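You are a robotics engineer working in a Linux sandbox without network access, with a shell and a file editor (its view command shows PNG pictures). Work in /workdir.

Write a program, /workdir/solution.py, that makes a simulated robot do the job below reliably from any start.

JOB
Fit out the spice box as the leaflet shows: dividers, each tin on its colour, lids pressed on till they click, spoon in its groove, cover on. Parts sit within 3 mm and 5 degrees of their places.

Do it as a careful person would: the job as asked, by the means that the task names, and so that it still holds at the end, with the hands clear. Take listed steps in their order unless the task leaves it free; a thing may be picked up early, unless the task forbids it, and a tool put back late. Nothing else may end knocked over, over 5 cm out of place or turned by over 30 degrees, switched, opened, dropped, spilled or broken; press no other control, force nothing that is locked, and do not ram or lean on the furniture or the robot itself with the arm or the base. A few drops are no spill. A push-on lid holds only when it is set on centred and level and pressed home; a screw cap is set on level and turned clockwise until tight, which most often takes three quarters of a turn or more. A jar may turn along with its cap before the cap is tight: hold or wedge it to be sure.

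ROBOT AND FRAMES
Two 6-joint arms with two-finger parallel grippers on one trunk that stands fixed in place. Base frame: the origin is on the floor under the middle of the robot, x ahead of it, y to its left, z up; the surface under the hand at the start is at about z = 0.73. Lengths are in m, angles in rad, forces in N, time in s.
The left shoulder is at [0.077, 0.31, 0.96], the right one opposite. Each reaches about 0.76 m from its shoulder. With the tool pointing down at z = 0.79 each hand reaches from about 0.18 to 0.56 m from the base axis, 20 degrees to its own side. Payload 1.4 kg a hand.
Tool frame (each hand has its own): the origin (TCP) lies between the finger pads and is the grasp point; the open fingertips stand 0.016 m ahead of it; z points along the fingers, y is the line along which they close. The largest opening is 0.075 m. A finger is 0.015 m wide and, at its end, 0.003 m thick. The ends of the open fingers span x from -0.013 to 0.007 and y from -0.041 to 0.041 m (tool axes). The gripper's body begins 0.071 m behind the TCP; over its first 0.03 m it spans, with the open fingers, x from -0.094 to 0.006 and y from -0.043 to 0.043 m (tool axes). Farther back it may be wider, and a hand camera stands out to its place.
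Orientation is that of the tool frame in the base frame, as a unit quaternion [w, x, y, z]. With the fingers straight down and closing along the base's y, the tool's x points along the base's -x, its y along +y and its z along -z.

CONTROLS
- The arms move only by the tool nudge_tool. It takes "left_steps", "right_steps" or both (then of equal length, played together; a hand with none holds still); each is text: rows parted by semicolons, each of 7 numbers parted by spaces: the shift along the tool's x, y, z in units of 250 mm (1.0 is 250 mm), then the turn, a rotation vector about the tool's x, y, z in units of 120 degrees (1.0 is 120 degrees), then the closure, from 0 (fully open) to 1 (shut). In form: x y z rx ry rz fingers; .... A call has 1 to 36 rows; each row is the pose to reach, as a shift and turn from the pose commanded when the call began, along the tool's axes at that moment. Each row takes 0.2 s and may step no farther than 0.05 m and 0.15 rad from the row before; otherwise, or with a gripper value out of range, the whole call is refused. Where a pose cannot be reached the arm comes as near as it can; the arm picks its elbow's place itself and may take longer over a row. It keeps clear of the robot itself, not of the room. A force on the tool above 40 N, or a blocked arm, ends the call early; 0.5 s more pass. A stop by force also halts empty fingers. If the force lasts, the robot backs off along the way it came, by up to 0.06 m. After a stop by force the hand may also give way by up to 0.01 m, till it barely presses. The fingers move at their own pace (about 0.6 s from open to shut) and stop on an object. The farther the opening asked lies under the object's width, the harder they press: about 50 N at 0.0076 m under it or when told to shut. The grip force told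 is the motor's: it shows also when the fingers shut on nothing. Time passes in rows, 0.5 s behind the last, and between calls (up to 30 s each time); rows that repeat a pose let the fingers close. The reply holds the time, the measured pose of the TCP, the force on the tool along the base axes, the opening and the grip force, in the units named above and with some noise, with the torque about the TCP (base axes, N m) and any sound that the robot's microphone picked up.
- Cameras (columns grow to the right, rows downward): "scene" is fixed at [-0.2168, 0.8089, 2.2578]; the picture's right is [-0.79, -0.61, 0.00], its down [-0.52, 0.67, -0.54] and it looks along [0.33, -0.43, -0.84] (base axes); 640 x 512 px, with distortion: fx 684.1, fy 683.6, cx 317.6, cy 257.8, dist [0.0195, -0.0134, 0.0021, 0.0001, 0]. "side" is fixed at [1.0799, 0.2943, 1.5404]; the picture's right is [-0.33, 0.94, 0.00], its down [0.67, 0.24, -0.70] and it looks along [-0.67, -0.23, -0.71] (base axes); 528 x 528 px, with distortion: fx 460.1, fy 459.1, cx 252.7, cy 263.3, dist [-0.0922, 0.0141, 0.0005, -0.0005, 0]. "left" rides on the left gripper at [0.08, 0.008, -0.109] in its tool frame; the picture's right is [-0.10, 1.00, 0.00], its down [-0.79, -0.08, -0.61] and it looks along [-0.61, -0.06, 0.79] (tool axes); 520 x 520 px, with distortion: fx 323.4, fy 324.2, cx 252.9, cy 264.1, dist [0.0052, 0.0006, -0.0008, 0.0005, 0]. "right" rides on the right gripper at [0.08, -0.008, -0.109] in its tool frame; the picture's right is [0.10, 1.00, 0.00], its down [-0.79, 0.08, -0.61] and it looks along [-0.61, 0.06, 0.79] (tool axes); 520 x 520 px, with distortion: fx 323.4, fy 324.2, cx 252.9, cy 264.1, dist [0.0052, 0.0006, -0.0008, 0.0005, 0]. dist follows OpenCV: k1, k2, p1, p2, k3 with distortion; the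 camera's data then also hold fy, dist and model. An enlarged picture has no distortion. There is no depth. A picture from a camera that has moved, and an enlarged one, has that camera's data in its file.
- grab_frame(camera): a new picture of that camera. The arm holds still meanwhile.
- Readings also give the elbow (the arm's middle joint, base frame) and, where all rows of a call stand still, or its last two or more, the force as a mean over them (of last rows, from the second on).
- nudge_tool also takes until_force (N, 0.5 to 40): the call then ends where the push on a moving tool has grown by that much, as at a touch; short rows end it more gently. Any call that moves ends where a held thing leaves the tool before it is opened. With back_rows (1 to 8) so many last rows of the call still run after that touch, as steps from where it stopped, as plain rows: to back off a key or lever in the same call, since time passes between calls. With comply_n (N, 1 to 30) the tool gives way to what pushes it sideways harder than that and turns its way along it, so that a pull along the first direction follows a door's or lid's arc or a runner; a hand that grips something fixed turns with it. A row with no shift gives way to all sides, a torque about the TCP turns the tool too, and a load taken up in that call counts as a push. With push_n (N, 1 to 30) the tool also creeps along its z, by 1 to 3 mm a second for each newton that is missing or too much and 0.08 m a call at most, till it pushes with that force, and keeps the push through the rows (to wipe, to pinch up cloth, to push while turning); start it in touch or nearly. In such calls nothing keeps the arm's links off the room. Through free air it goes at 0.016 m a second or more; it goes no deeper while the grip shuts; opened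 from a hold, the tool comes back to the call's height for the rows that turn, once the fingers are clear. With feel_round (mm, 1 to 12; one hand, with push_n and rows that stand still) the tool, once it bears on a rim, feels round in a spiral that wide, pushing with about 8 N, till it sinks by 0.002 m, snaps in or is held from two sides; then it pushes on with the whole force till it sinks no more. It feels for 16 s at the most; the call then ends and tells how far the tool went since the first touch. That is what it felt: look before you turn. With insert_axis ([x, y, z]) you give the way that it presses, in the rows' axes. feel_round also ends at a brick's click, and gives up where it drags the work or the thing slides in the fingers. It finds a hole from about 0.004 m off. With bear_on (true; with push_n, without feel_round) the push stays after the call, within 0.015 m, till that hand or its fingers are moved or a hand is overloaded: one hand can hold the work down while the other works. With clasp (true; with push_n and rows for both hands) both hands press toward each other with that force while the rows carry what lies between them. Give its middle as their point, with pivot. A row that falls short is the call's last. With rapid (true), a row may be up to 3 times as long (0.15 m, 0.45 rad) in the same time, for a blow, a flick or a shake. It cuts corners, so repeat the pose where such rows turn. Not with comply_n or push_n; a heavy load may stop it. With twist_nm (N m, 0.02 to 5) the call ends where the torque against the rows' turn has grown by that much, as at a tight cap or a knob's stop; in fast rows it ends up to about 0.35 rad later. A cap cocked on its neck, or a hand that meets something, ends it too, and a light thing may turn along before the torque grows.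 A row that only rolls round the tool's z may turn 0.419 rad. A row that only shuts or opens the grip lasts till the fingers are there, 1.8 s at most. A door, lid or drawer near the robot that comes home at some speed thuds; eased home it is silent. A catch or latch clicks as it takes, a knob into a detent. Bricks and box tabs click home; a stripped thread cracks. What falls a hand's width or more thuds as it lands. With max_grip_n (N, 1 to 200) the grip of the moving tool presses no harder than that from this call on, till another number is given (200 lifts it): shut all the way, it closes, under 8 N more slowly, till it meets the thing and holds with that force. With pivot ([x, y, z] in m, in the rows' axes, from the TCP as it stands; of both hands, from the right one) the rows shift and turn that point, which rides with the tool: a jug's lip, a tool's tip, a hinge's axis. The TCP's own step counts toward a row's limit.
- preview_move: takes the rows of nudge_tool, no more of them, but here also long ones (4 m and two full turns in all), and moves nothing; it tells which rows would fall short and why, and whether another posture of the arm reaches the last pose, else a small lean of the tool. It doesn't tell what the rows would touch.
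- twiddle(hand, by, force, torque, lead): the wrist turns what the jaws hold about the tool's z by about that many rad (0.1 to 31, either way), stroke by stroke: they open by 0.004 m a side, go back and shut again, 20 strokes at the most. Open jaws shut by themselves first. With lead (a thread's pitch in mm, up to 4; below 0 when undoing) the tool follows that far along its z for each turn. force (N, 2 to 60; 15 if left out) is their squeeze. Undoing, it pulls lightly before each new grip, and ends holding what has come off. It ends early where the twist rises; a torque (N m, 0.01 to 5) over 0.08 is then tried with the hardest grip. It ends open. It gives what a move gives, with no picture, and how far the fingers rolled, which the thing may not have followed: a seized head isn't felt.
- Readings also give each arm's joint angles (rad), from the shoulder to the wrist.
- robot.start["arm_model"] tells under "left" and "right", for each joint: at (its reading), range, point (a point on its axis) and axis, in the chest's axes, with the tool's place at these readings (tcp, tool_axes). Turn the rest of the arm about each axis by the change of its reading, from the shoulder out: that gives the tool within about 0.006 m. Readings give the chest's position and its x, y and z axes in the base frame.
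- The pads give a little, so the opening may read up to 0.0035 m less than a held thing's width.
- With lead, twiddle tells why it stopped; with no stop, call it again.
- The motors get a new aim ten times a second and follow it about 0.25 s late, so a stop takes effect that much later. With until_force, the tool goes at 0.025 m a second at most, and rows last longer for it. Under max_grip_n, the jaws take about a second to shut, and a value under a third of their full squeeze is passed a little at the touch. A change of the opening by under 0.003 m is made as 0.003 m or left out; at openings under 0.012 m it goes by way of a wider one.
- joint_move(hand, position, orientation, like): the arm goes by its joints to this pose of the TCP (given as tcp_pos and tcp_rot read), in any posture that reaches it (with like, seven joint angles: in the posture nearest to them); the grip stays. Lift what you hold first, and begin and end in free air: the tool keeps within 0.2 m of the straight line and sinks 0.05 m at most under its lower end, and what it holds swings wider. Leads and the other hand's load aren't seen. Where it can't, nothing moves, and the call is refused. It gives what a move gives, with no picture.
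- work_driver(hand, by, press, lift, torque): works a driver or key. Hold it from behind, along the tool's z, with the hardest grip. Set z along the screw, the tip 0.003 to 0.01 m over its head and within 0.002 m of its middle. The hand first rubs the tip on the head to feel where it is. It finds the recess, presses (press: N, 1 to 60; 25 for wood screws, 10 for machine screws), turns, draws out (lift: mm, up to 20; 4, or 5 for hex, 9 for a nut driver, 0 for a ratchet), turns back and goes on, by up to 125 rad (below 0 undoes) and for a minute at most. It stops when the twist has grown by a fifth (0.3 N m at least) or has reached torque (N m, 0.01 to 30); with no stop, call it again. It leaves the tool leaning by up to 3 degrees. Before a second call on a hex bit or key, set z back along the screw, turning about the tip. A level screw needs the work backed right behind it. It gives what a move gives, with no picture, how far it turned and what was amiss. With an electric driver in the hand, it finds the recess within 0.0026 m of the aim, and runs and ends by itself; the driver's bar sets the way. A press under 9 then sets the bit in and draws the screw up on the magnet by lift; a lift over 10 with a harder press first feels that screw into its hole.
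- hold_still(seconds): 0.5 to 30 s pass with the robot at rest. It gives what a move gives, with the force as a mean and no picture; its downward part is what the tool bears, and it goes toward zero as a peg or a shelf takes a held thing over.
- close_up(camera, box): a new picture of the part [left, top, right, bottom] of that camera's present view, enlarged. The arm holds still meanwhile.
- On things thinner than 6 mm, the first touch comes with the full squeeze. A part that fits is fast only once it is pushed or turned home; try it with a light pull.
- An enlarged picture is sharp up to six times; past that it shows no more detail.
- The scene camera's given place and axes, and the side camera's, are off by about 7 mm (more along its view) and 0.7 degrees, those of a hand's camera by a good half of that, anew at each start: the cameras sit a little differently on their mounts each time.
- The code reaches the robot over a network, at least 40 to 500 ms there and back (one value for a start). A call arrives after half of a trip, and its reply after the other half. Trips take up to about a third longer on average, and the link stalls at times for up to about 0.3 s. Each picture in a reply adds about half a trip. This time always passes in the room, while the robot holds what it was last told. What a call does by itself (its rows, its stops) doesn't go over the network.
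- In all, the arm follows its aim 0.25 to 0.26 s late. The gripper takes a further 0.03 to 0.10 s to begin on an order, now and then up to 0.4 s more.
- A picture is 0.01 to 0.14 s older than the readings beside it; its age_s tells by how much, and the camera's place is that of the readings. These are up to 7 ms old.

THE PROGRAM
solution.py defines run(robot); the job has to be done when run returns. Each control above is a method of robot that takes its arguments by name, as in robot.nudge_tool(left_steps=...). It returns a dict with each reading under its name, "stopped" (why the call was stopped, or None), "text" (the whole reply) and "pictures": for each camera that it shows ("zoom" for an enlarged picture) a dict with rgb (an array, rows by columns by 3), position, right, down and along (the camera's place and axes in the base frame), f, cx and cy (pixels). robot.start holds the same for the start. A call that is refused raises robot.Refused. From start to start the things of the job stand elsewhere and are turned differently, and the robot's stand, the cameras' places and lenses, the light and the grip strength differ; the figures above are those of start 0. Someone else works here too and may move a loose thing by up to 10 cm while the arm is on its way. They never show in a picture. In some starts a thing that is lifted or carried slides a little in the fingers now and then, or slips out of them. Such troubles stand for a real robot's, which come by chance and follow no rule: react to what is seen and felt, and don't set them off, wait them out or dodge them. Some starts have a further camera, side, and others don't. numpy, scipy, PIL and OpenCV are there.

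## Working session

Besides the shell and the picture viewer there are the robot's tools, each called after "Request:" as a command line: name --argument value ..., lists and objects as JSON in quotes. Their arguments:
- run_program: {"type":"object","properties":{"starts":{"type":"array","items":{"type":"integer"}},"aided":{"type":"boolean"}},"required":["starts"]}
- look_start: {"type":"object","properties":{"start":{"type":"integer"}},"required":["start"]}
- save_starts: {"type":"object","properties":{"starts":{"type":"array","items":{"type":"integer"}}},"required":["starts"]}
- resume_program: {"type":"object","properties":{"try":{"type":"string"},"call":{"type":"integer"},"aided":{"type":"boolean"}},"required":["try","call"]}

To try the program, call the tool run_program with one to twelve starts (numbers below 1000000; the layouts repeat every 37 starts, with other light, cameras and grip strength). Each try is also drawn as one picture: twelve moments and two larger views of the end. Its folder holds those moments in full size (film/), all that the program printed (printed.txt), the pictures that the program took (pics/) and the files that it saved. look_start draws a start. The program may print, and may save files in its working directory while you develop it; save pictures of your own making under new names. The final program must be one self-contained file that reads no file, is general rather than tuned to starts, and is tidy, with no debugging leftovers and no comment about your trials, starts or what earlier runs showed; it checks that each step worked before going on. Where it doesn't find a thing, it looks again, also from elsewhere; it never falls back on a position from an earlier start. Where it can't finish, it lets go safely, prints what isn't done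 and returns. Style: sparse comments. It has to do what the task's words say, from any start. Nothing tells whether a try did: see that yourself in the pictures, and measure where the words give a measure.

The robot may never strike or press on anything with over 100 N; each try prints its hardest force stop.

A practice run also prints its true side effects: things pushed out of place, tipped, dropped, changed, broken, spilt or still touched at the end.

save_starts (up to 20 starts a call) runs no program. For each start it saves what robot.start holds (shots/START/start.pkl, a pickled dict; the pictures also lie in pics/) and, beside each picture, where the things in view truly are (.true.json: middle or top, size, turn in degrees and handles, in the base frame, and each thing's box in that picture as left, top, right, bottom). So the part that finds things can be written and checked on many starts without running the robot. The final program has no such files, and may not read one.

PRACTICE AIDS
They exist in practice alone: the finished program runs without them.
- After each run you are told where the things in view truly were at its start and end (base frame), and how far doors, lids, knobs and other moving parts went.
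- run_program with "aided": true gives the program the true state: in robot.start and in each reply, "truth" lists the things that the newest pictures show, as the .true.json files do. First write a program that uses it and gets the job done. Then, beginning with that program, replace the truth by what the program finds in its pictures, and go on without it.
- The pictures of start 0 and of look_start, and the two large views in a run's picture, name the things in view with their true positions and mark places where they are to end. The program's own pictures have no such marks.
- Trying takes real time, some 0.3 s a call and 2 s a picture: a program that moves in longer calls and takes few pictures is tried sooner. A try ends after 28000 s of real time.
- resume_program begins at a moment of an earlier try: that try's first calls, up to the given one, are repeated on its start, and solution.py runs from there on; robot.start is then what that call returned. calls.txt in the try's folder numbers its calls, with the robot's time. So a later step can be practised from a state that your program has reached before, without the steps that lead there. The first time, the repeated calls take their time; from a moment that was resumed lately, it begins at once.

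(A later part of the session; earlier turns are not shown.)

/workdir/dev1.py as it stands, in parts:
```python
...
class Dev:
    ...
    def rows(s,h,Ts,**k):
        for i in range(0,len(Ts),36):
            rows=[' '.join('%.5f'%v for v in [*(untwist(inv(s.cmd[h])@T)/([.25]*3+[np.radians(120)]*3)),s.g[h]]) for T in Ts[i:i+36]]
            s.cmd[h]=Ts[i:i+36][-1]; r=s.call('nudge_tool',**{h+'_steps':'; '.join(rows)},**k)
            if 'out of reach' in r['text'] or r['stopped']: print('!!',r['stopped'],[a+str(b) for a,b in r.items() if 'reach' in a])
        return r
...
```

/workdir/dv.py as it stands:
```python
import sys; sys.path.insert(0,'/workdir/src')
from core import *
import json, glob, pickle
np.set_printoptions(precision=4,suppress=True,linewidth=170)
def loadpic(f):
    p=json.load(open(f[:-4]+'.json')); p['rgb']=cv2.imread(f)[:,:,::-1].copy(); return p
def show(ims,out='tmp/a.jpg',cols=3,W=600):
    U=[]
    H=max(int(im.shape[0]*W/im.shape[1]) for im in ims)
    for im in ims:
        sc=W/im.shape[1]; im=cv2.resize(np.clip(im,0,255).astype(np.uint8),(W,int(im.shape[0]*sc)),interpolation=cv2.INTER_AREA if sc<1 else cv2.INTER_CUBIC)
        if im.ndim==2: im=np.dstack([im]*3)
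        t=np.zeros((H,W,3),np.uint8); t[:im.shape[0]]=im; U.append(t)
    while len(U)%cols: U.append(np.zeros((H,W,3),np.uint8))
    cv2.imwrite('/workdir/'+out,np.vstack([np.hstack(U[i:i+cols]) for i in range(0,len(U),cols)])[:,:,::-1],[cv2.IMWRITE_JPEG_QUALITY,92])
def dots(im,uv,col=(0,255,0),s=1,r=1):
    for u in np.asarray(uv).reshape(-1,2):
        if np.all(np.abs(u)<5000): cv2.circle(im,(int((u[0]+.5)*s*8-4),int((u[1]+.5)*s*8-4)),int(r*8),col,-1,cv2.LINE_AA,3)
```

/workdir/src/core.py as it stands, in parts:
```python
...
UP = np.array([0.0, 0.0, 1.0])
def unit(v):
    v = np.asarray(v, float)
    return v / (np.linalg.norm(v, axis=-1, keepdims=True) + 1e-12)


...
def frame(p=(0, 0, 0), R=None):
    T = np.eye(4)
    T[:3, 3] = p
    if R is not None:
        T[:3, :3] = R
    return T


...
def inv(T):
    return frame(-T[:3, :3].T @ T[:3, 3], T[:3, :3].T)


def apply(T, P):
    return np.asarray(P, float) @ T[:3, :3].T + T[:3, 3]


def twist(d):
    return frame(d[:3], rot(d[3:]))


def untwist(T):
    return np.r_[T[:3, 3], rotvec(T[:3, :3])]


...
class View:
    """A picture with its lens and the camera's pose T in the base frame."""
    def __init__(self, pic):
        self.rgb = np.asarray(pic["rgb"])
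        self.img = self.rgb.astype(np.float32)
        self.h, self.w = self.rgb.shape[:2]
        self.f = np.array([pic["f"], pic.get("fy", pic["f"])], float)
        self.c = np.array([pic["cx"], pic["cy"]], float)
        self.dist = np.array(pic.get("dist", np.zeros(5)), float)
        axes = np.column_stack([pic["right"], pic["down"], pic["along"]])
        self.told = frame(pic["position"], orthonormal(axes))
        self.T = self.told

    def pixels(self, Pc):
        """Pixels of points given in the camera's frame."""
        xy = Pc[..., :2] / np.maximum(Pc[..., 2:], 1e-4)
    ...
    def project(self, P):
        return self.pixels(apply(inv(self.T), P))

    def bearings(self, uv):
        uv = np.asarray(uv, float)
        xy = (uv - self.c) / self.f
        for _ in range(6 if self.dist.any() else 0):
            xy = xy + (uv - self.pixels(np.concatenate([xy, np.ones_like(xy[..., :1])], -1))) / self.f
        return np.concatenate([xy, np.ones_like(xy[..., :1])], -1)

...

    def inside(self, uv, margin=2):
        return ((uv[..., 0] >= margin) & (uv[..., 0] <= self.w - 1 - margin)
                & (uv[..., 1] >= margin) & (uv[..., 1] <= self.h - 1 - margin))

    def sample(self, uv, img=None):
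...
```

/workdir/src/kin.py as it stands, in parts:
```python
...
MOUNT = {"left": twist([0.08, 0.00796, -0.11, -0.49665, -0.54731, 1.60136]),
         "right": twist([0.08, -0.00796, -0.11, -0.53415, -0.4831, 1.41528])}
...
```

View /workdir/tmp/b.jpg

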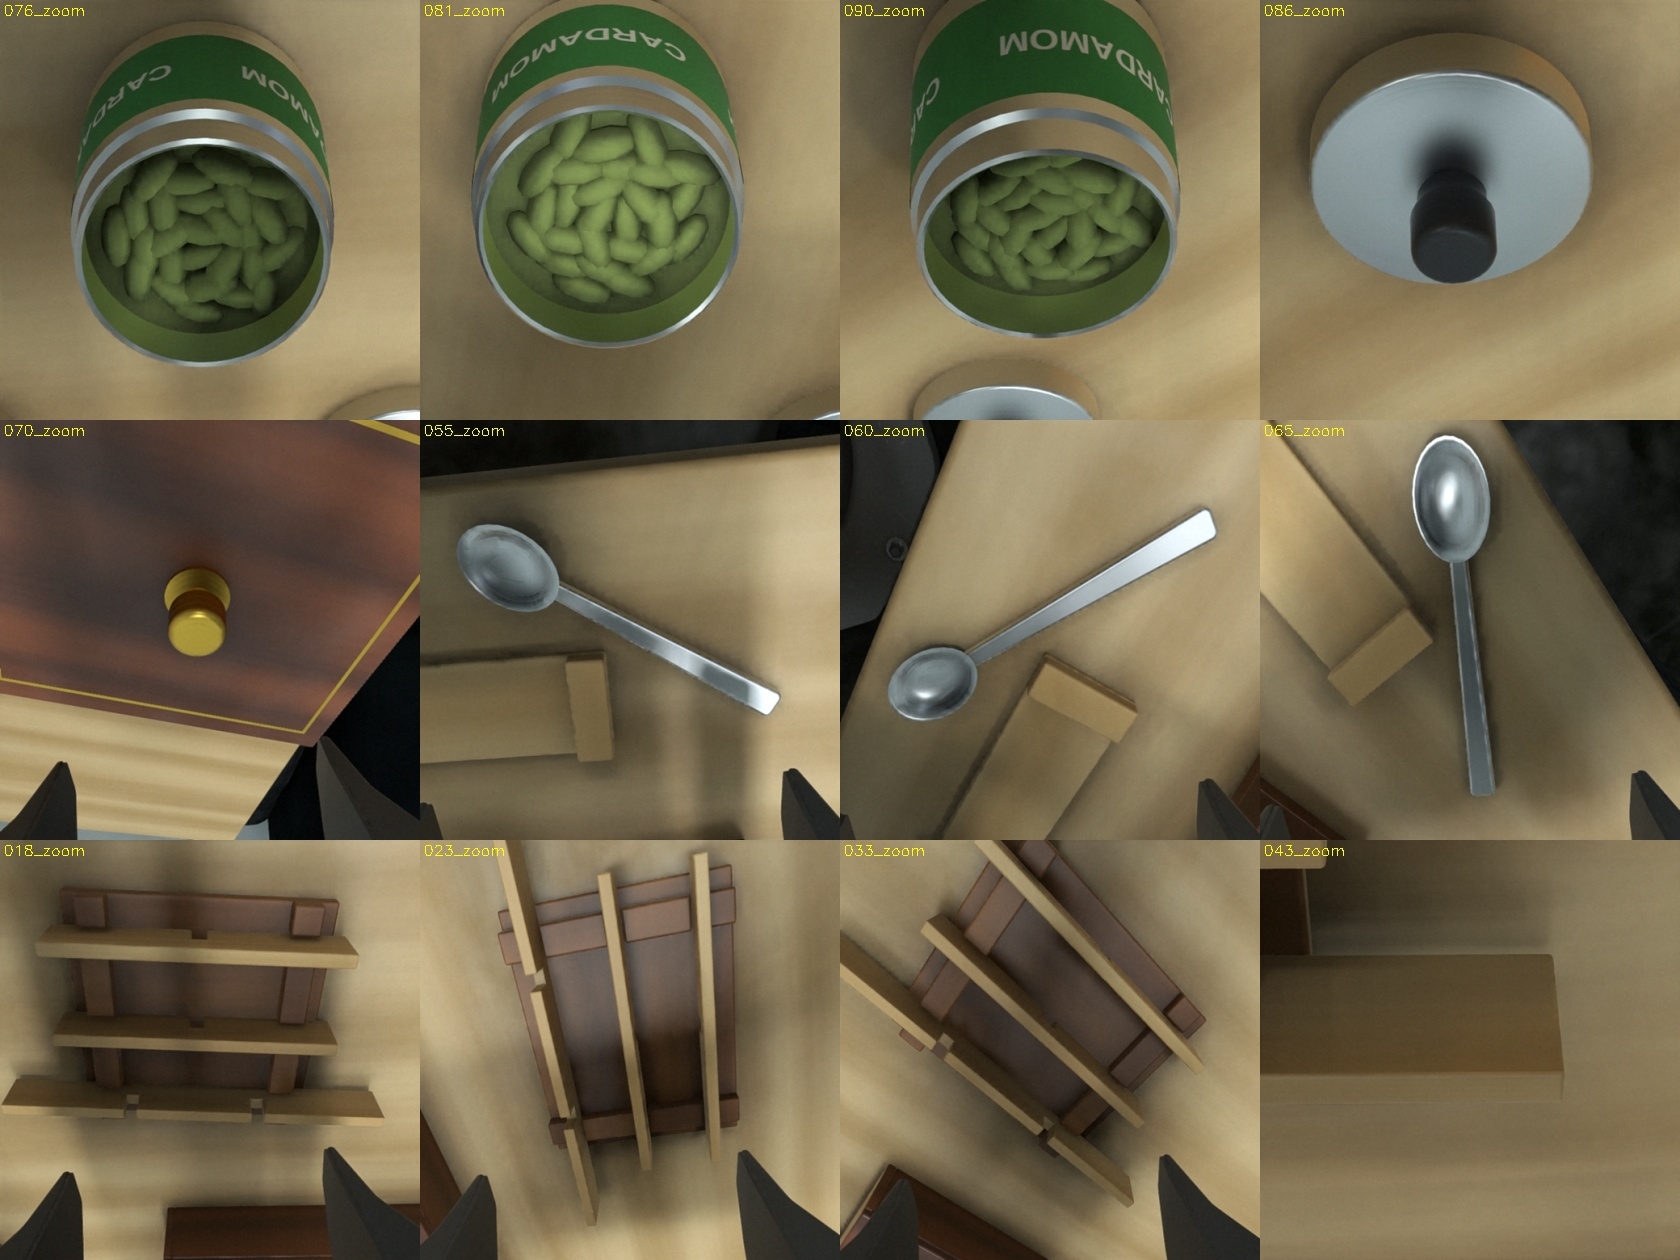

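```bash
cd /workdir; cat > src/fit.py <<'E'
from core import *  #dev

ANY, SKIP = np.zeros(3), np.full(3, np.nan)
LIGHTER = unit([1, 1, 1])
WARMER = unit([0.55, 0.2, -0.75])


class Shape:
    """A thing's edges and solids in its own frame.

    An edge has a face on its left and one on its right, and an expected change of log colour:
    `rim` from the thing to what lies behind it, `crease` from the left face to the right one.
    """

    def __init__(self):
        self.rows = np.zeros((0, 6, 3))
        self.walls, self.blocks, self.drums = [], [], []

    def add(self, *columns):
        self.rows = np.concatenate([self.rows, np.stack(np.broadcast_arrays(*columns), 1)])

    def line(self, a, b, left=UP, right=UP, rim=SKIP, crease=SKIP, step=0.004):
        a, b = np.asarray(a, float), np.asarray(b, float)
        n = max(2, round(np.linalg.norm(b - a) / step))
        self.add(a + np.outer((np.arange(n) + 0.5) / n, b - a), unit(b - a), left, right, rim, crease)

    def outline(self, corners, z, rim=SKIP, crease=SKIP, face="top", step=0.004):
        """A level polygon, anticlockwise: a solid's top or foot, a hole's mouth, or paint."""
        for a, b in zip(corners, np.roll(corners, -1, 0)):
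            a, b = np.r_[a, z], np.r_[b, z]
            self.line(a, b, *self.faces(face, unit(np.cross(b - a, UP))), rim, crease, step)

    def ring(self, r, z, rim=SKIP, crease=SKIP, face="top", at=(0, 0), n=48):
        a = np.linspace(0, 2 * np.pi, n, endpoint=False)
        out = np.column_stack([np.cos(a), np.sin(a), 0 * a])
        self.add(np.r_[at, z] + r * out, np.cross(UP, out), *self.faces(face, out), rim, crease)

    @staticmethod
    def faces(face, out):
        return {"top": (UP, out), "foot": (out, -UP), "mouth": (-out, UP), "paint": (UP, UP), "band": (out, out)}[face]

    def block(self, low, high):
        self.blocks.append((low, high))

    def edges(self, eye):
        """Points, tangents and expected contrasts of the edges that face the eye."""
        P, D, left, right, rim, crease = self.rows.transpose(1, 0, 2)
        look = unit(eye - P)
        a, b = np.sum(left * look, 1, keepdims=True), np.sum(right * look, 1, keepdims=True)
        want = np.where((a > 0) & (b > 0), crease, np.where(a > 0, rim, -rim))
        ok = (np.maximum(a, b)[:, 0] > 0.12) & ~np.isnan(want[:, 0])
        parts = [(P[ok], D[ok], want[ok])]
        for r, z0, z1, rim in self.walls:
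            far = np.hypot(*eye[:2])
            for side in (1, -1) if far > 1.5 * r else ():
                a = np.arctan2(eye[1], eye[0]) + side * np.arccos(r / far)
                P = np.array([[r * np.cos(a), r * np.sin(a), z] for z in np.arange(z0, z1, 0.0015)])
                parts.append((P, np.tile(side * UP, (len(P), 1)), np.tile(rim, (len(P), 1))))
        return [np.concatenate(c) for c in zip(*parts)]

    def hides(self, eye, P, grow=0.0):
        """Which of the points P lie behind one of the solids."""
        d = P - eye
        d = np.where(np.abs(d) < 1e-9, 1e-9, d)
        end = 1 - 0.0003 / np.linalg.norm(d, axis=1)
        hidden = np.zeros(len(P), bool)
        for low, high in self.blocks:
            t0, t1 = (np.subtract(low, grow) - eye) / d, (np.add(high, grow) - eye) / d
            hidden |= np.maximum(np.minimum(t0, t1).max(1), 0) < np.minimum(np.maximum(t0, t1).min(1), end)
        for r, z0, z1 in self.drums:
            a, b = np.sum(d[:, :2] ** 2, 1), d[:, :2] @ eye[:2]
            root = np.sqrt(np.maximum(b * b - a * (eye[:2] @ eye[:2] - (r + grow) ** 2), 0))
            t0, t1 = (z0 - grow - eye[2]) / d[:, 2], (z1 + grow - eye[2]) / d[:, 2]
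            enter = np.maximum((-b - root) / a, np.minimum(t0, t1))
            hidden |= np.maximum(enter, 0) < np.minimum(np.minimum((-b + root) / a, np.maximum(t0, t1)), end)
        return hidden


class Trace:
    """A shape's visible edges in one view, with the picture's contrast across each of them."""

    def __init__(self, view, shape, T, others, reach):
        self.view = view
        eye = apply(inv(T), view.T[:3, 3])
        P, D, want = shape.edges(eye)
        W = apply(T, P)
        ok = (apply(inv(view.T), W)[:, 2] > 0.02) & view.clear(view.project(W)) & ~shape.hides(eye, P, -0.0001)
        for other, pose in others:
            ok[ok] = ~other.hides(apply(inv(pose), view.T[:3, 3]), apply(inv(pose), W[ok]), 0.001)
        along = view.project(apply(T, P + 1e-4 * D)) - view.project(W)
        scale = view.f[0] / np.linalg.norm(P - eye, axis=1)
        ok &= np.linalg.norm(along, axis=1) > 2e-5 * scale
        self.P, want, along, self.scale = P[ok], want[ok], unit(along[ok]), scale[ok]
        self.uv, self.normal = view.project(W[ok]), np.column_stack([-along[:, 1], along[:, 0]])
        if not ok.any():
            return
        self.span = int(np.clip(reach * np.median(self.scale), 3, 70))
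        self.steps = np.arange(-self.span, self.span + 1.0)
        at = self.uv[:, None] + self.normal[:, None] * np.arange(-self.span - 2, self.span + 3)[:, None]
        strip = sum(view.sample(at + k * along[:, None]) for k in (-1.5, -0.5, 0.5, 1.5)) / 4
        self.slope = strip[:, 2:] - strip[:, :-2]
        logs = np.log(strip + 12)
        change = logs[:, 3:-1] - logs[:, 1:-3]
        score = np.where(want.any(1)[:, None], np.einsum("nsc,nc->ns", change, want), np.linalg.norm(change, axis=2))
        self.score = np.maximum(score, 0) * view.clear(at[:, 2:-2])

    def jacobian(self, T):
        """How each edge moves across itself, in pixels, with a twist of the thing."""
        C = inv(self.view.T) @ T
        X, n = apply(C, self.P), self.normal * self.view.f
        g = np.column_stack([n, -np.sum(n * X[:, :2], 1) / X[:, 2]]) / X[:, 2:] @ C[:3, :3]
        return np.hstack([g, np.cross(self.P, g)])

    def match(self, faint):
        s, i = self.score, np.arange(len(self.P))
        peak = (s >= np.roll(s, 1, 1)) & (s >= np.roll(s, -1, 1)) & (s > faint)
        best = np.argmax(peak * s ** 0.5 * np.exp(-1.5 * (self.steps / self.span) ** 2), 1)
        self.found = peak[i, best] & (np.abs(self.steps[best]) < self.span)
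        line = np.einsum("nsc,nc->ns", self.slope, unit(self.slope[i, best + 1]))
        a, b, c = line[i, best], line[i, best + 1], line[i, best + 2]
        fine = np.clip(0.5 * (c - a) / np.maximum(2 * b - a - c, 1e-3), -0.8, 0.8)
        self.seen = self.uv + self.normal * (self.steps[best] + fine)[:, None]
        self.weight = self.found * np.minimum(s[i, best] / (3 * faint), 1)

    def miss(self, T):
        return np.sum((self.seen - self.view.project(apply(T, self.P))) * self.normal, 1)


class Fit:
    """The pose T that lays a shape's edges on those in the views, near a guess with the spread sigma."""

    def __init__(self, views, shape, guess, sigma, others=(), search=None, reach=(0.003, 0.0015, 0.001), faint=0.05):
        self.T, self.support, self.count, self.info = guess, 0.0, 0, np.zeros((6, 6))
        self.look = lambda r: [t for t in (Trace(v, shape, self.T, others, r) for v in views) if len(t.P)]
        if search is not None:
            self.search(np.asarray(search, float))
        prior = np.diag(np.asarray(sigma, float) ** -2)
        for r in reach:
            self.traces = self.look(r)
            if not self.traces:
                self.support = self.count = 0
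                return
            for t in self.traces:
                t.match(faint)
            weight = np.concatenate([t.weight for t in self.traces])
            span = np.concatenate([np.full(len(t.P), t.span) for t in self.traces])
            J = np.vstack([t.jacobian(self.T) for t in self.traces])
            for soft in (0.4, 0.3, 0.2, 0.15, 0.15):
                miss = np.concatenate([t.miss(self.T) for t in self.traces])
                w = weight / (1 + (miss / (soft * span)) ** 2) ** 2
                self.info = (J.T * w) @ J
                pull = (J.T * w) @ miss - prior @ untwist(inv(guess) @ self.T)
                self.T = self.T @ twist(np.linalg.solve(self.info + prior, pull))
        self.good = (weight > 0) & (np.abs(miss) < np.maximum(0.3 * span, 0.9))
        self.support, self.count = self.good.mean(), int(self.good.sum())
        self.spread = np.sqrt(np.diag(np.linalg.inv(self.info + prior)))

    def search(self, half):
        """Move to the best pose on a grid of this half width in each of the six freedoms."""
        traces = self.look(0.001)
        if not traces:
            return
        lever = np.r_[1, 1, 1, np.full(3, max(np.linalg.norm(t.P, axis=1).max() for t in traces))]
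        used = np.count_nonzero(half)
        cell = max((np.prod(2 * (half * lever)[half > 0]) / 6000) ** (1 / used), 0.0005)
        axes = [np.linspace(-h, h, 1 + 2 * int(np.ceil(h * k / cell))) for h, k in zip(half, lever)]
        grid = np.stack(np.meshgrid(*axes), -1).reshape(-1, 6).astype(np.float32)
        total = np.zeros(len(grid))
        for t in self.look(np.linalg.norm(half * lever) + 0.001):
            score = (t.score / (t.score + 0.2)).astype(np.float32)
            wide = int(cell * np.median(t.scale) / 2)
            score = cv2.dilate(score, np.ones((1, 2 * wide + 1), np.uint8))
            score = np.pad(score, ((0, 0), (1, 1)))
            J = t.jacobian(self.T).astype(np.float32)
            for i in range(len(J)):
                total += score[i, np.clip(grid @ J[i] + t.span + 1.5, 0, 2 * t.span + 2).astype(int)]
        self.T = self.T @ twist(grid[np.argmax(total * (1 - 0.03 * np.sum((grid / np.maximum(half, 1e-9)) ** 2, 1)))])
E
python - <<'E'
import re
s=open('/workdir/src/core.py').read()
s=s.replace("""        self.T = self.told

""","""        self.T = self.told
        self.blocked = np.zeros((self.h, self.w), np.uint8)

""")
s=s.replace("""    def inside(self, uv, margin=2):
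        return ((uv[..., 0] >= margin) & (uv[..., 0] <= self.w - 1 - margin)
                & (uv[..., 1] >= margin) & (uv[..., 1] <= self.h - 1 - margin))
""","""    def clear(self, uv):
        \"\"\"Which pixels lie in the picture and not behind the gripper.\"\"\"
        u, v = np.clip(uv[..., 0], 0, self.w - 1).astype(int), np.clip(uv[..., 1], 0, self.h - 1).astype(int)
        return (u > 1) & (u < self.w - 3) & (v > 1) & (v < self.h - 3) & (self.blocked[v, u] == 0)
""")
open('/workdir/src/core.py','w').write(s)
E
cat >> dv.py <<'E'

def drawfit(f,s=2,views=None,crop=True,gamma=.8):
    out=[]; k=0
    for t in f.traces:
        im=cv2.resize((255*(t.view.img/255)**gamma).astype(np.uint8),None,fx=s,fy=s,interpolation=cv2.INTER_CUBIC)
        g=f.good[k:k+len(t.P)]; k+=len(t.P); uv=t.view.project(apply(f.T,t.P))
        dots(im,uv[g],(0,255,0),s,1); dots(im,uv[~g],(255,0,255),s,1)
        if crop:
            c=(uv.min(0)+uv.max(0))/2*s; h=np.ptp(uv,axis=0).max()*s/2+25
            im=cv2.getRectSubPix(im,(int(2*h),int(2*h)),tuple(map(float,c)))
        out.append(im)
    return out
E
cat > tmp/f2.py <<'E'
import sys; sys.path.insert(0,'/workdir')
from dv import *
from kin import *
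from fit import *
from scipy.optimize import least_squares
P='runs/009_start4/pics/'
# hand-picked vertices in the enlarged montage -> first 3D guess
def px(u,v,c,r): return np.array([(u-884*c+.5)/1.7-.5,(v-391*r+.5)/1.7-.5+190])
v=View(loadpic(P+'093_left.png')); v.T=MOUNT['left']
def tri(obs):
    def F(X): return np.concatenate([v.project([X[0],s*(X[1]+o/2),X[2]])-uv for s,o,uv in obs])
    r=least_squares(F,[0,0,0.]); return (r.x*1000).round(1),np.abs(r.fun).max().round(1)
print('tip in',tri([(-1,.075,px(278,58,0,0)),(1,.075,px(570,31,0,0)),(-1,.0375,px(349,443,0,1)),(1,.0375,px(497,429,0,1))]))
print('knee L',tri([(-1,.075,px(238,112,0,0)),(-1,.0375,px(315,494,0,1)),(-1,0,px(1279,497,1,1))]))
print('knee R',tri([(1,.075,px(622,81,0,0)),(1,.0375,px(540,483,0,1)),(1,0,px(1334,495,1,1))]))
print('shoulder L',tri([(-1,.075,px(52,277,0,0)),(-1,.0375,px(157,662,0,1)),(-1,0,px(1160,656,1,1))]))
print('shoulder R',tri([(1,.075,px(790,205,0,0)),(1,.0375,px(688,622,0,1)),(1,0,px(1448,634,1,1))]))
print('base L',tri([(-1,.075,px(26,320,0,0)),(-1,.0375,px(139,702,0,1)),(-1,0,px(1149,695,1,1))]))
print('base R',tri([(1,.075,px(873,312,0,0)),(1,.0375,px(735,715,0,1)),(1,0,px(1473,728,1,1))]))
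print('back tip',tri([(-1,.075,px(291,88,0,0)),(1,.075,px(566,62,0,0)),(-1,.0375,px(356,470,0,1))]))
print('slot near',tri([(-1,.075,px(173,271,0,0)),(-1,.0375,px(283,654,0,1)),(1,.075,px(680,236,0,0)),(1,.0375,px(559,633,0,1))]))
E
python tmp/f2.py
```

```text
tip in (array([13.5, -0.9,  9.2]), np.float64(2.8))
knee L (array([ 7.3,  7.5, -4.8]), np.float64(3.1))
knee R (array([ 10.2,   5.8, -10.3]), np.float64(2.8))
shoulder L (array([ 11.5,  23.9, -53.8]), np.float64(2.3))
shoulder R (array([  5.8,  24.4, -46.7]), np.float64(8.2))
base L (array([ 11.3,  23.8, -61.2]), np.float64(2.0))
base R (array([  9.1,  23.4, -67.1]), np.float64(3.1))
back tip (array([ 1.9, -0.3, 13.9]), np.float64(2.8))
slot near (array([ 12.3,   2.6, -54.2]), np.float64(2.9))
```

```bash
cd /workdir; cat > tmp/f3.py <<'E'
import sys; sys.path.insert(0,'/workdir')
from dv import *
from kin import *
from fit import *
from scipy.optimize import least_squares
import scipy.sparse as sp
P='runs/009_start4/pics/'
v=View(loadpic(P+'093_left.png')); v.T=MOUNT['left']
def px(u,v,c,r): return np.array([(u-884*c+.5)/1.7-.5,(v-391*r+.5)/1.7-.5+190])
def ony(uv,y):
    d=v.T[:3,:3]@v.bearings(uv); p=v.T[:3,3]+d*(y-v.T[1,3])/d[1]; return p*[1,0,1]
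bk=ony(px(294,175,0,0),-.038); bb=ony(px(290,375,0,0),-.040)+[0,.002,0]
X=np.array([[.0105,.024,-.061],[.011,.024,-.052],[.009,.0065,-.007],[.0135,.0015,.009],[.0135,-.0005,.009],[.002,-.0003,.014],bk,bb]); print(X*1000)
SEG=[(0,1),(1,2),(2,3),(3,4),(4,5),(5,6),(6,7)]
def shape(X,o):
    S=Shape(); idx=[]
    for s in (1,-1):
        V=(X+[0,o/2,0])*[1,s,1]
        for i,j in SEG:
            if i>=4 and o<.03: continue
            if i>=3 and o<.01: continue
            if i==0 and s==1: continue
            n0=len(S.rows); a,b=(V[i],V[j]) if s==1 else (V[j],V[i])
            S.line(a,b,[1,0,0],[1,0,0],crease=LIGHTER,step=.0012 if i in(2,3,4) else .003); n=len(S.rows)-n0
            t=(np.arange(n)+.5)/n; t=t if s==1 else 1-t
            idx+=[(i,j,tt,s,o) for tt in t]
    return S,np.array(idx)
def pts(X,idx):
    i,j=idx[:,0].astype(int),idx[:,1].astype(int); t=idx[:,2:3]
    p=X[i]*(1-t)+X[j]*t; p[:,1]=(p[:,1]+idx[:,4]/2)*idx[:,3]; return p
items=[]
for n,m,c in (('093','094',0),('096','097',.35),('099','100',.5),('103','104',.8),('106','107',1)):
    for f in (n+'_left',m+'_zoom'): items.append((View(loadpic(P+f+'.png')),'left',.075*(1-c),0))
k=1
for s in range(40):
    for h in ('left','right'):
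        items.append((View(loadpic(f'shots/{s}/pics/000_{h}.png')),h,.075,k)); k+=1
for v,h,o,i in items:
    v.T=MOUNT[h]; e=v.project(np.array([[.006,-.05,-.066],[.006,.05,-.066]])); v.blocked[int(min(e[:,1].min(),519)) if v.f[0]<400 else 420:]=1
G=[np.eye(4)]*k
def measure(first):
    obs=[]
    for v,h,o,i in items:
        S,idx=shape(X,o)
        if first:
            if i: f=Fit([v],S,np.eye(4),[.004]*3+[.007]*3,search=[.012,.01,.012,0,0,0]); G[i]=f.T
        t=Trace(v,S,G[i],(),.002 if first else .001); t.match(.08)
        sel=[np.argmin(np.linalg.norm(S.rows[:,0]-p,axis=1)) for p in t.P]
        obs.append((v,i,idx[sel][t.found],t.seen[t.found],t.normal[t.found]))
    return obs
for it in range(4):
    obs=measure(it==0)
    def unpack(x): return X+x[:24].reshape(8,3),[G[i]@twist(x[24+6*i:30+6*i]) for i in range(k)]
    def F(x):
        Y,H=unpack(x); R=[]
        for v,i,idx,seen,n in obs:
            r=np.sum((v.project(apply(H[i],pts(Y,idx)))-seen)*n,1)*(2 if i==0 else 1)/.5; R.append(np.sign(r)*np.sqrt(np.log1p(r*r)))
        return np.concatenate(R+[np.concatenate([untwist(h)/([.003]*3+[.005]*3) for h in H]),x[:24]/.002])
    rows=[]
    for v,i,idx,seen,n in obs:
        m=sp.lil_matrix((len(idx),24+6*k)); m[:,:24]=1; m[:,24+6*i:30+6*i]=1; rows.append(m)
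    rows.append(sp.hstack([sp.csr_matrix((6*k,24)),sp.block_diag([np.ones((6,6))]*k)])); rows.append(sp.eye(24,24+6*k))
    Sp=sp.vstack(rows).tocsc(); x=np.zeros(24+6*k)
    for _ in range(6):
        from scipy.optimize._numdiff import approx_derivative
        J=approx_derivative(F,x,method='2-point',abs_step=1e-6,sparsity=Sp); A=(J.T@J).toarray(); x-=np.linalg.solve(A+1e-6*np.diag(np.diag(A)),J.T@F(x))
    X,G=unpack(x); D=np.array([untwist(g) for g in G])*([1e3]*3+[57.3]*3)
    print((X*1000).round(2).tolist(),'\n',D[0],D[1::2].mean(0),D[2::2].mean(0),'\n',D[1:].std(0),np.median(np.abs(F(x))))
print(D[9],np.abs(D).max(0))
ims=[]
for v,h,o,i in [items[j] for j in (0,1,3,9,10,11)]:
    f=Fit([v],shape(X,o)[0],G[i],[.004]*3+[.007]*3); ims+=drawfit(f,2,gamma=.6); print(f.support)
show(ims,cols=3,W=560)
pickle.dump((X,G),open('tmp/finger.pkl','wb'))
E
time python tmp/f3.py
```

```text
[[ 10.5     24.     -61.    ]
 [ 11.      24.     -52.    ]
 [  9.       6.5     -7.    ]
 [ 13.5      1.5      9.    ]
 [ 13.5     -0.5      9.    ]
 [  2.      -0.3     14.    ]
 [-16.1548  -0.      -1.8105]
 [-49.46     2.     -39.0999]]
[[13.47, 18.99, -59.97], [8.12, 23.2, -54.69], [6.89, 6.86, -11.95], [7.03, 2.65, 12.54], [5.97, 0.49, 15.14], [-3.9, 0.14, 15.12], [-17.8, 0.0, -1.49], [-51.66, 2.22, -39.42]] 
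 [ 3.4301 -0.5677  1.5866  0.6722 -0.5816  0.6587] [-0.3687 -0.6398 -0.231   0.143  -0.0538  0.0158] [-0.5631 -0.1824  0.4997 -0.0048  0.0709  0.0451] 
 [3.5567 2.2428 3.783  0.2604 0.271  0.1781] 1.0283269484924469
[[12.66, 20.12, -61.65], [7.62, 23.14, -54.64], [6.21, 7.34, -12.72], [5.75, 2.94, 14.47], [4.89, 0.57, 15.65], [-5.51, 0.44, 15.71], [-18.62, 0.37, 0.67], [-53.04, 2.49, -38.9]] 
 [ 3.6049 -0.9276  3.1148  0.8314 -0.0654  0.2579] [ 0.1306 -0.7006 -0.289   0.1744 -0.0215  0.0403] [-0.0911 -0.1541  0.4867 -0.0999  0.0277 -0.0347] 
 [3.5945 2.2619 3.859  0.2834 0.2598 0.1837] 0.28713559359186847
[[12.42, 19.02, -61.19], [6.54, 23.74, -53.45], [5.71, 7.64, -12.56], [5.52, 2.9, 14.92], [4.62, 0.51, 15.53], [-5.88, 0.47, 15.65], [-18.71, 0.42, 1.11], [-53.8, 2.66, -38.69]] 
 [ 3.7571 -1.1165  3.3737  0.5008 -0.1177 -0.0983] [ 0.2855 -0.7302 -0.3025  0.1068 -0.0167  0.017 ] [ 0.0593 -0.1272  0.4876 -0.0437  0.0241 -0.0143] 
 [3.6025 2.2694 3.8657 0.2526 0.2537 0.1816] 0.16228575405531184
[[13.2, 18.27, -62.16], [6.28, 23.53, -52.44], [5.5, 7.74, -12.42], [5.38, 2.89, 15.16], [4.35, 0.54, 15.72], [-6.1, 0.49, 15.72], [-18.87, 0.45, 1.25], [-54.02, 2.69, -38.57]] 
 [ 3.8484 -1.1433  3.3557  0.4703 -0.0672 -0.1423] [ 0.3857 -0.7494 -0.3696  0.0785 -0.0268 -0.0065] [ 0.1558 -0.1076  0.4388 -0.0182  0.0322  0.0113] 
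 [3.6039 2.2691 3.8654 0.2452 0.2544 0.1947] 0.1594765997507393
[ 3.8503 -1.1663  3.2483  0.4818 -0.0538 -0.0991] [9.9355 6.5631 8.4355 0.6445 0.7254 0.4432]
0.9790209790209791
1.0
0.9262295081967213
0.8205128205128205
0.8652482269503546
0.9280575539568345
real	0m18.571s
user	0m17.904s
sys	0m0.826s
```

View /workdir/tmp/a.jpg

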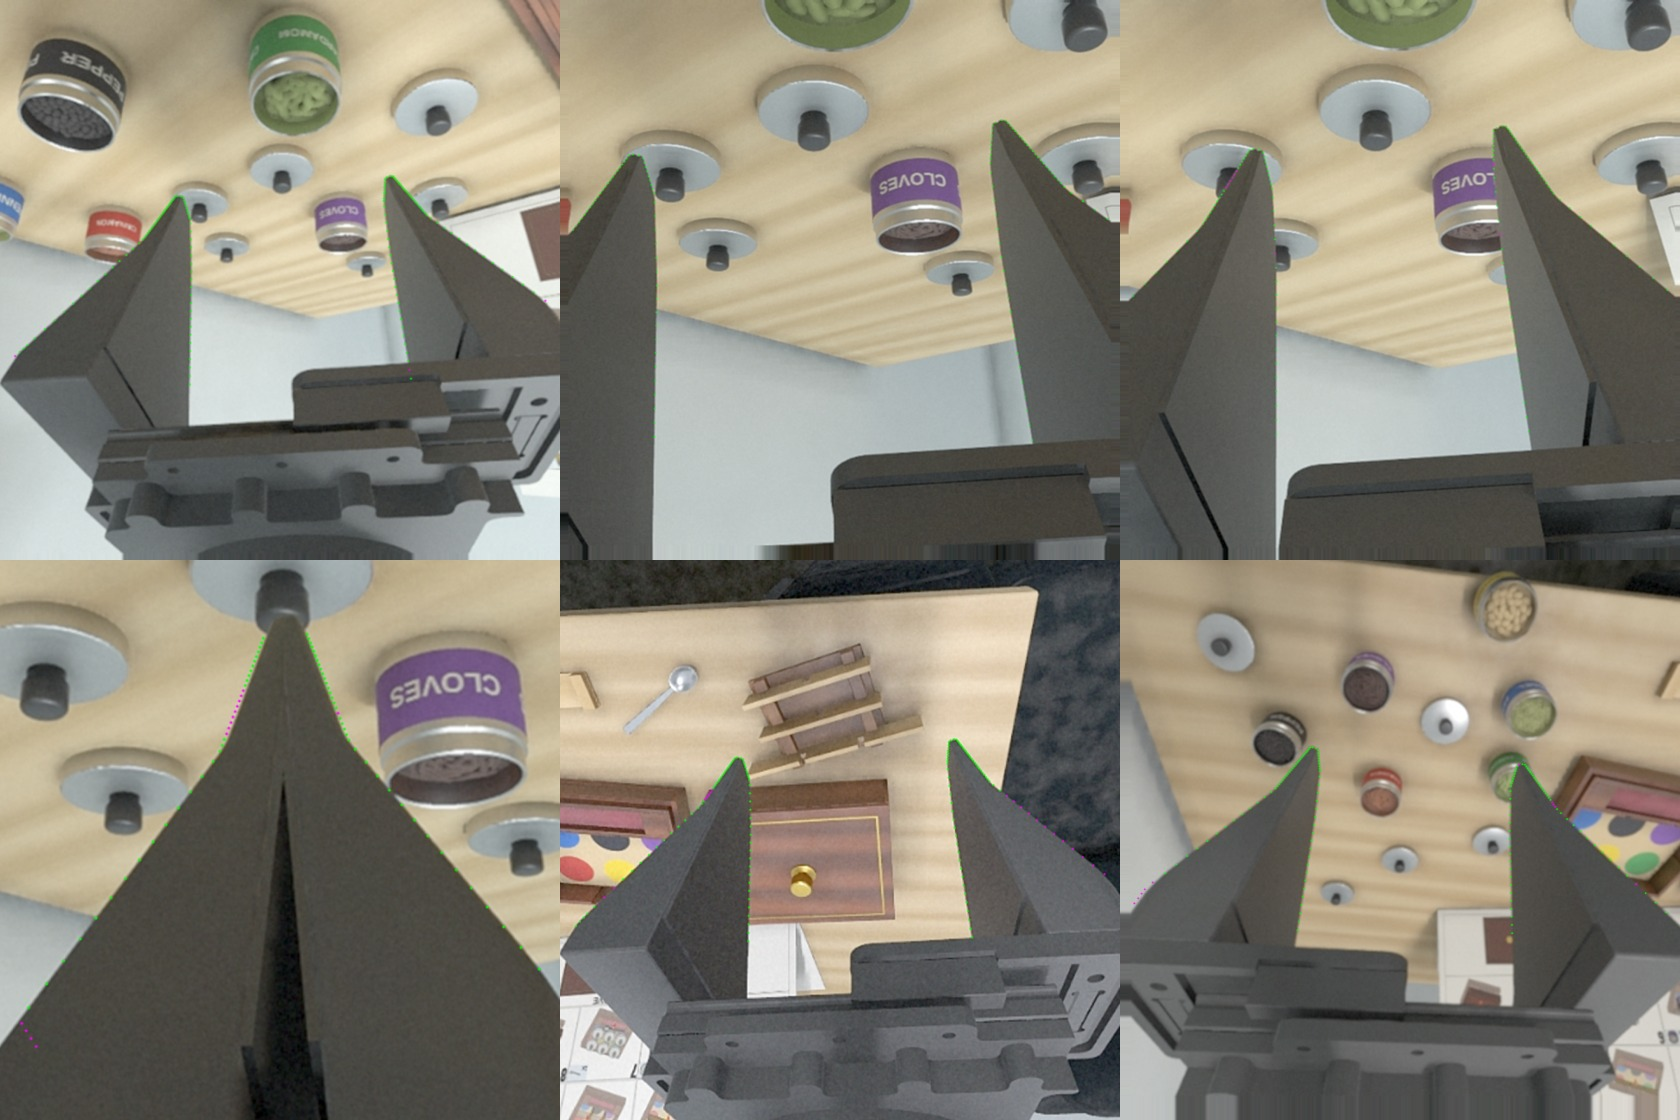

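```bash
cd /workdir; cat runs/010_start4/printed.txt | cut -c1-120; cat runs/009_start4/pics/006_left.json
```

```text
init 5.2 [0. 0. 0. 0. 0. 0.] [ 1.9 -2.2 -2.3  8.8  0.3 15.3]
s 7.4 [ 2.  2. -2.  2.  2.  2.] [-0.  -3.9 -0.3  6.7 -1.7 13.2]
s 9.6 [ 4.  4. -4.  4.  4.  4.] [-0.9 -4.2  1.8  3.1 -3.5 12. ]
s 11.9 [ 6.  6. -6.  6.  6.  6.] [-0.6  2.  -6.8  1.9 -4.9  9.5]
s 14.1 [ 8.  8. -8.  8.  8.  8.] [-0.4 -0.2 -4.4 -0.1 -6.6  7.6]
s 16.4 [ 10.  10. -10.  10.  10.  10.] [-0.4 -1.6  0.  -2.9 -8.6  5.5]
s 18.6 [ 12.  12. -12.  12.  12.  12.] [ -2.3  -3.4   2.4  -4.9 -10.5   3.4]
s 20.9 [ 14.  14. -14.  14.  14.  14.] [-0.1 -3.   4.9 -5.4 -5.6  2.1]
s 23.1 [ 16.  16. -16.  16.  16.  16.] [-1.8 -3.8  5.9 -7.1 -7.1  0.1]
s 25.3 [ 18.  18. -18.  18.  18.  18.] [-1.6 -3.4  4.3 -9.5 -9.4 -1.5]
s 27.6 [ 20.  20. -20.  20.  20.  20.] [ 0.3 -2.9  1.2 -6.5 -4.2 -3.4]
s 29.8 [ 18.  18. -18.  18.  18.  18.] [ 2.2 -0.6 -1.3 -4.3 -2.2 -1.5]
s 32.1 [ 16.  16. -16.  16.  16.  16.] [ 3.7  2.4 -7.5  0.9 -0.2  0.4]
s 34.3 [ 14.  14. -14.  14.  14.  14.] [2.8 2.3 0.5 2.3 0.6 2. ]
s 36.5 [ 12.  12. -12.  12.  12.  12.] [ 4.8  3.8 -1.1  4.4  2.6  4.1]
s 38.8 [ 10.  10. -10.  10.  10.  10.] [ 5.2  6.5 -4.6  6.6  4.6  5.8]
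s 41.0 [ 8.  8. -8.  8.  8.  8.] [ 2.1  8.1 -7.6  8.4  5.1  7.9]
s 43.3 [ 6.  6. -6.  6.  6.  6.] [  4.2   9.9 -10.1  10.3   7.1  10. ]
s 45.5 [ 4.  4. -4.  4.  4.  4.] [  4.2  11.  -11.2  11.6   8.8  11.9]
s 47.7 [ 2.  2. -2.  2.  2.  2.] [ 2.7  6.6 -4.7 10.5  5.1 11.2]
s 50.0 [0. 0. 0. 0. 0. 0.] [ 4.6  8.4 -6.5 12.3  7.1 13. ]
s 52.2 [-2. -2.  2. -2. -2. -2.] [ 2.1  4.5 -0.8  6.5  7.5 11.5]
s 54.5 [-4. -4.  4. -4. -4. -4.] [ 4.1  5.9 -2.6  8.2  9.5 13.5]
s 56.7 [-6. -6.  6. -6. -6. -6.] [ 4.3  7.5 -4.4  9.9 11.2 13.1]
s 59.0 [-8. -8.  8. -8. -8. -8.] [ 6.   8.9 -6.1 11.6 13.2 14.9]
s 61.2 [-6. -6.  6. -6. -6. -6.] [ 4.6  7.  -4.1  9.  11.1 13. ]
s 63.4 [-4. -4.  4. -4. -4. -4.] [ 2.7  4.6 -1.4  6.7  9.1 11. ]
s 65.7 [-2. -2.  2. -2. -2. -2.] [0.5 2.2 0.7 4.7 7.  8.7]
s 67.9 [0. 0. 0. 0. 0. 0.] [0.2 0.4 4.5 1.8 5.  6.8]
s 70.2 [ 2.  2. -2.  2.  2.  2.] [ 1.1  0.1 -1.9  0.6  3.7  4.5]
s 72.5 [ 4.  4. -4.  4.  4.  4.] [-0.3 -1.4 -0.4 -1.4  1.7  2.5]
s 74.7 [ 14.  14. -14.  14.  14.  14.] [-0.5 -1.6  3.3 -0.7 -5.1 -6.2]
s 76.9 [ 4.  4. -4.  4.  4.  4.] [ 1.8  5.1 -1.   7.2  3.1  2.6]
s 79.2 [ 34.  34. -34.  34.  34.  34.] [ -0.2  -4.3   2.5  -8.8  -8.1 -10.7]
s 81.4 [ 4.  4. -4.  4.  4.  4.] [-0.1  8.7 -8.2 12.1  8.1 11.5]
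s 83.7 [ 9.  9. -9.  9.  9.  9.] [0.2 3.6 0.6 2.8 3.8 7.4]
s 85.9 [ 4.  4. -4.  4.  4.  4.] [ 3.5  8.1 -4.5  7.8  8.8 12.1]
dither 91.0 [  8.2 -13.8 -27.5 -29.   18.8  24.8] [ 2.7  2.8 -3.5  2.5  1.7  1.3]
dither 96.1 [  6.4  13.8   2.6  26.1  19.  -29.8] [ 1.8  0.7 -7.1  0.7  1.3  6.4]
dither 101.1 [ 21.4 -28.   13.8 -19.5  21.8   2.5] [ 0.2  0.9 -4.4  3.2  0.7  1.4]
dither 106.2 [-12.   -4.6 -28.3 -22.5  10.2   8.8] [1.4 3.  0.2 5.6 7.  0. ]
dither 111.2 [ 6.9 -7.  29.8 28.9 11.1  9. ] [ 0.2  1.9 -0.7 -0.8  1.2  1.3]
dither 116.3 [ 11.3  -6.7 -21.9  13.3   1.5 -11.4] [ 0.9  5.1 -7.4  8.3  2.6  4.6]
dither 121.4 [ -0.8  23.4  26.   -8.5   4.3 -10.7] [ 2.1 -0.1  0.5 -0.6  3.9  1.2]
dither 126.5 [  5.7  -9.7  -6.5  23.4 -16.4   7.4] [ 1.6  0.6  1.5  0.4  2.1 -1.8]
{"position": [0.4136, 0.1951, 0.9595], "right": [0.9829, 0.1842, -0.0046], "down": [0.149, -0.7796, 0.6083], "along": [0.1084, -0.5986, -0.7937], "f": 323.4, "cx": 252.9, "cy": 264.1, "fy": 324.2, "dist": [0.0052, 0.0006, -0.0008, 0.0005, 0], "model": "radial", "age_s": 0.029}
```

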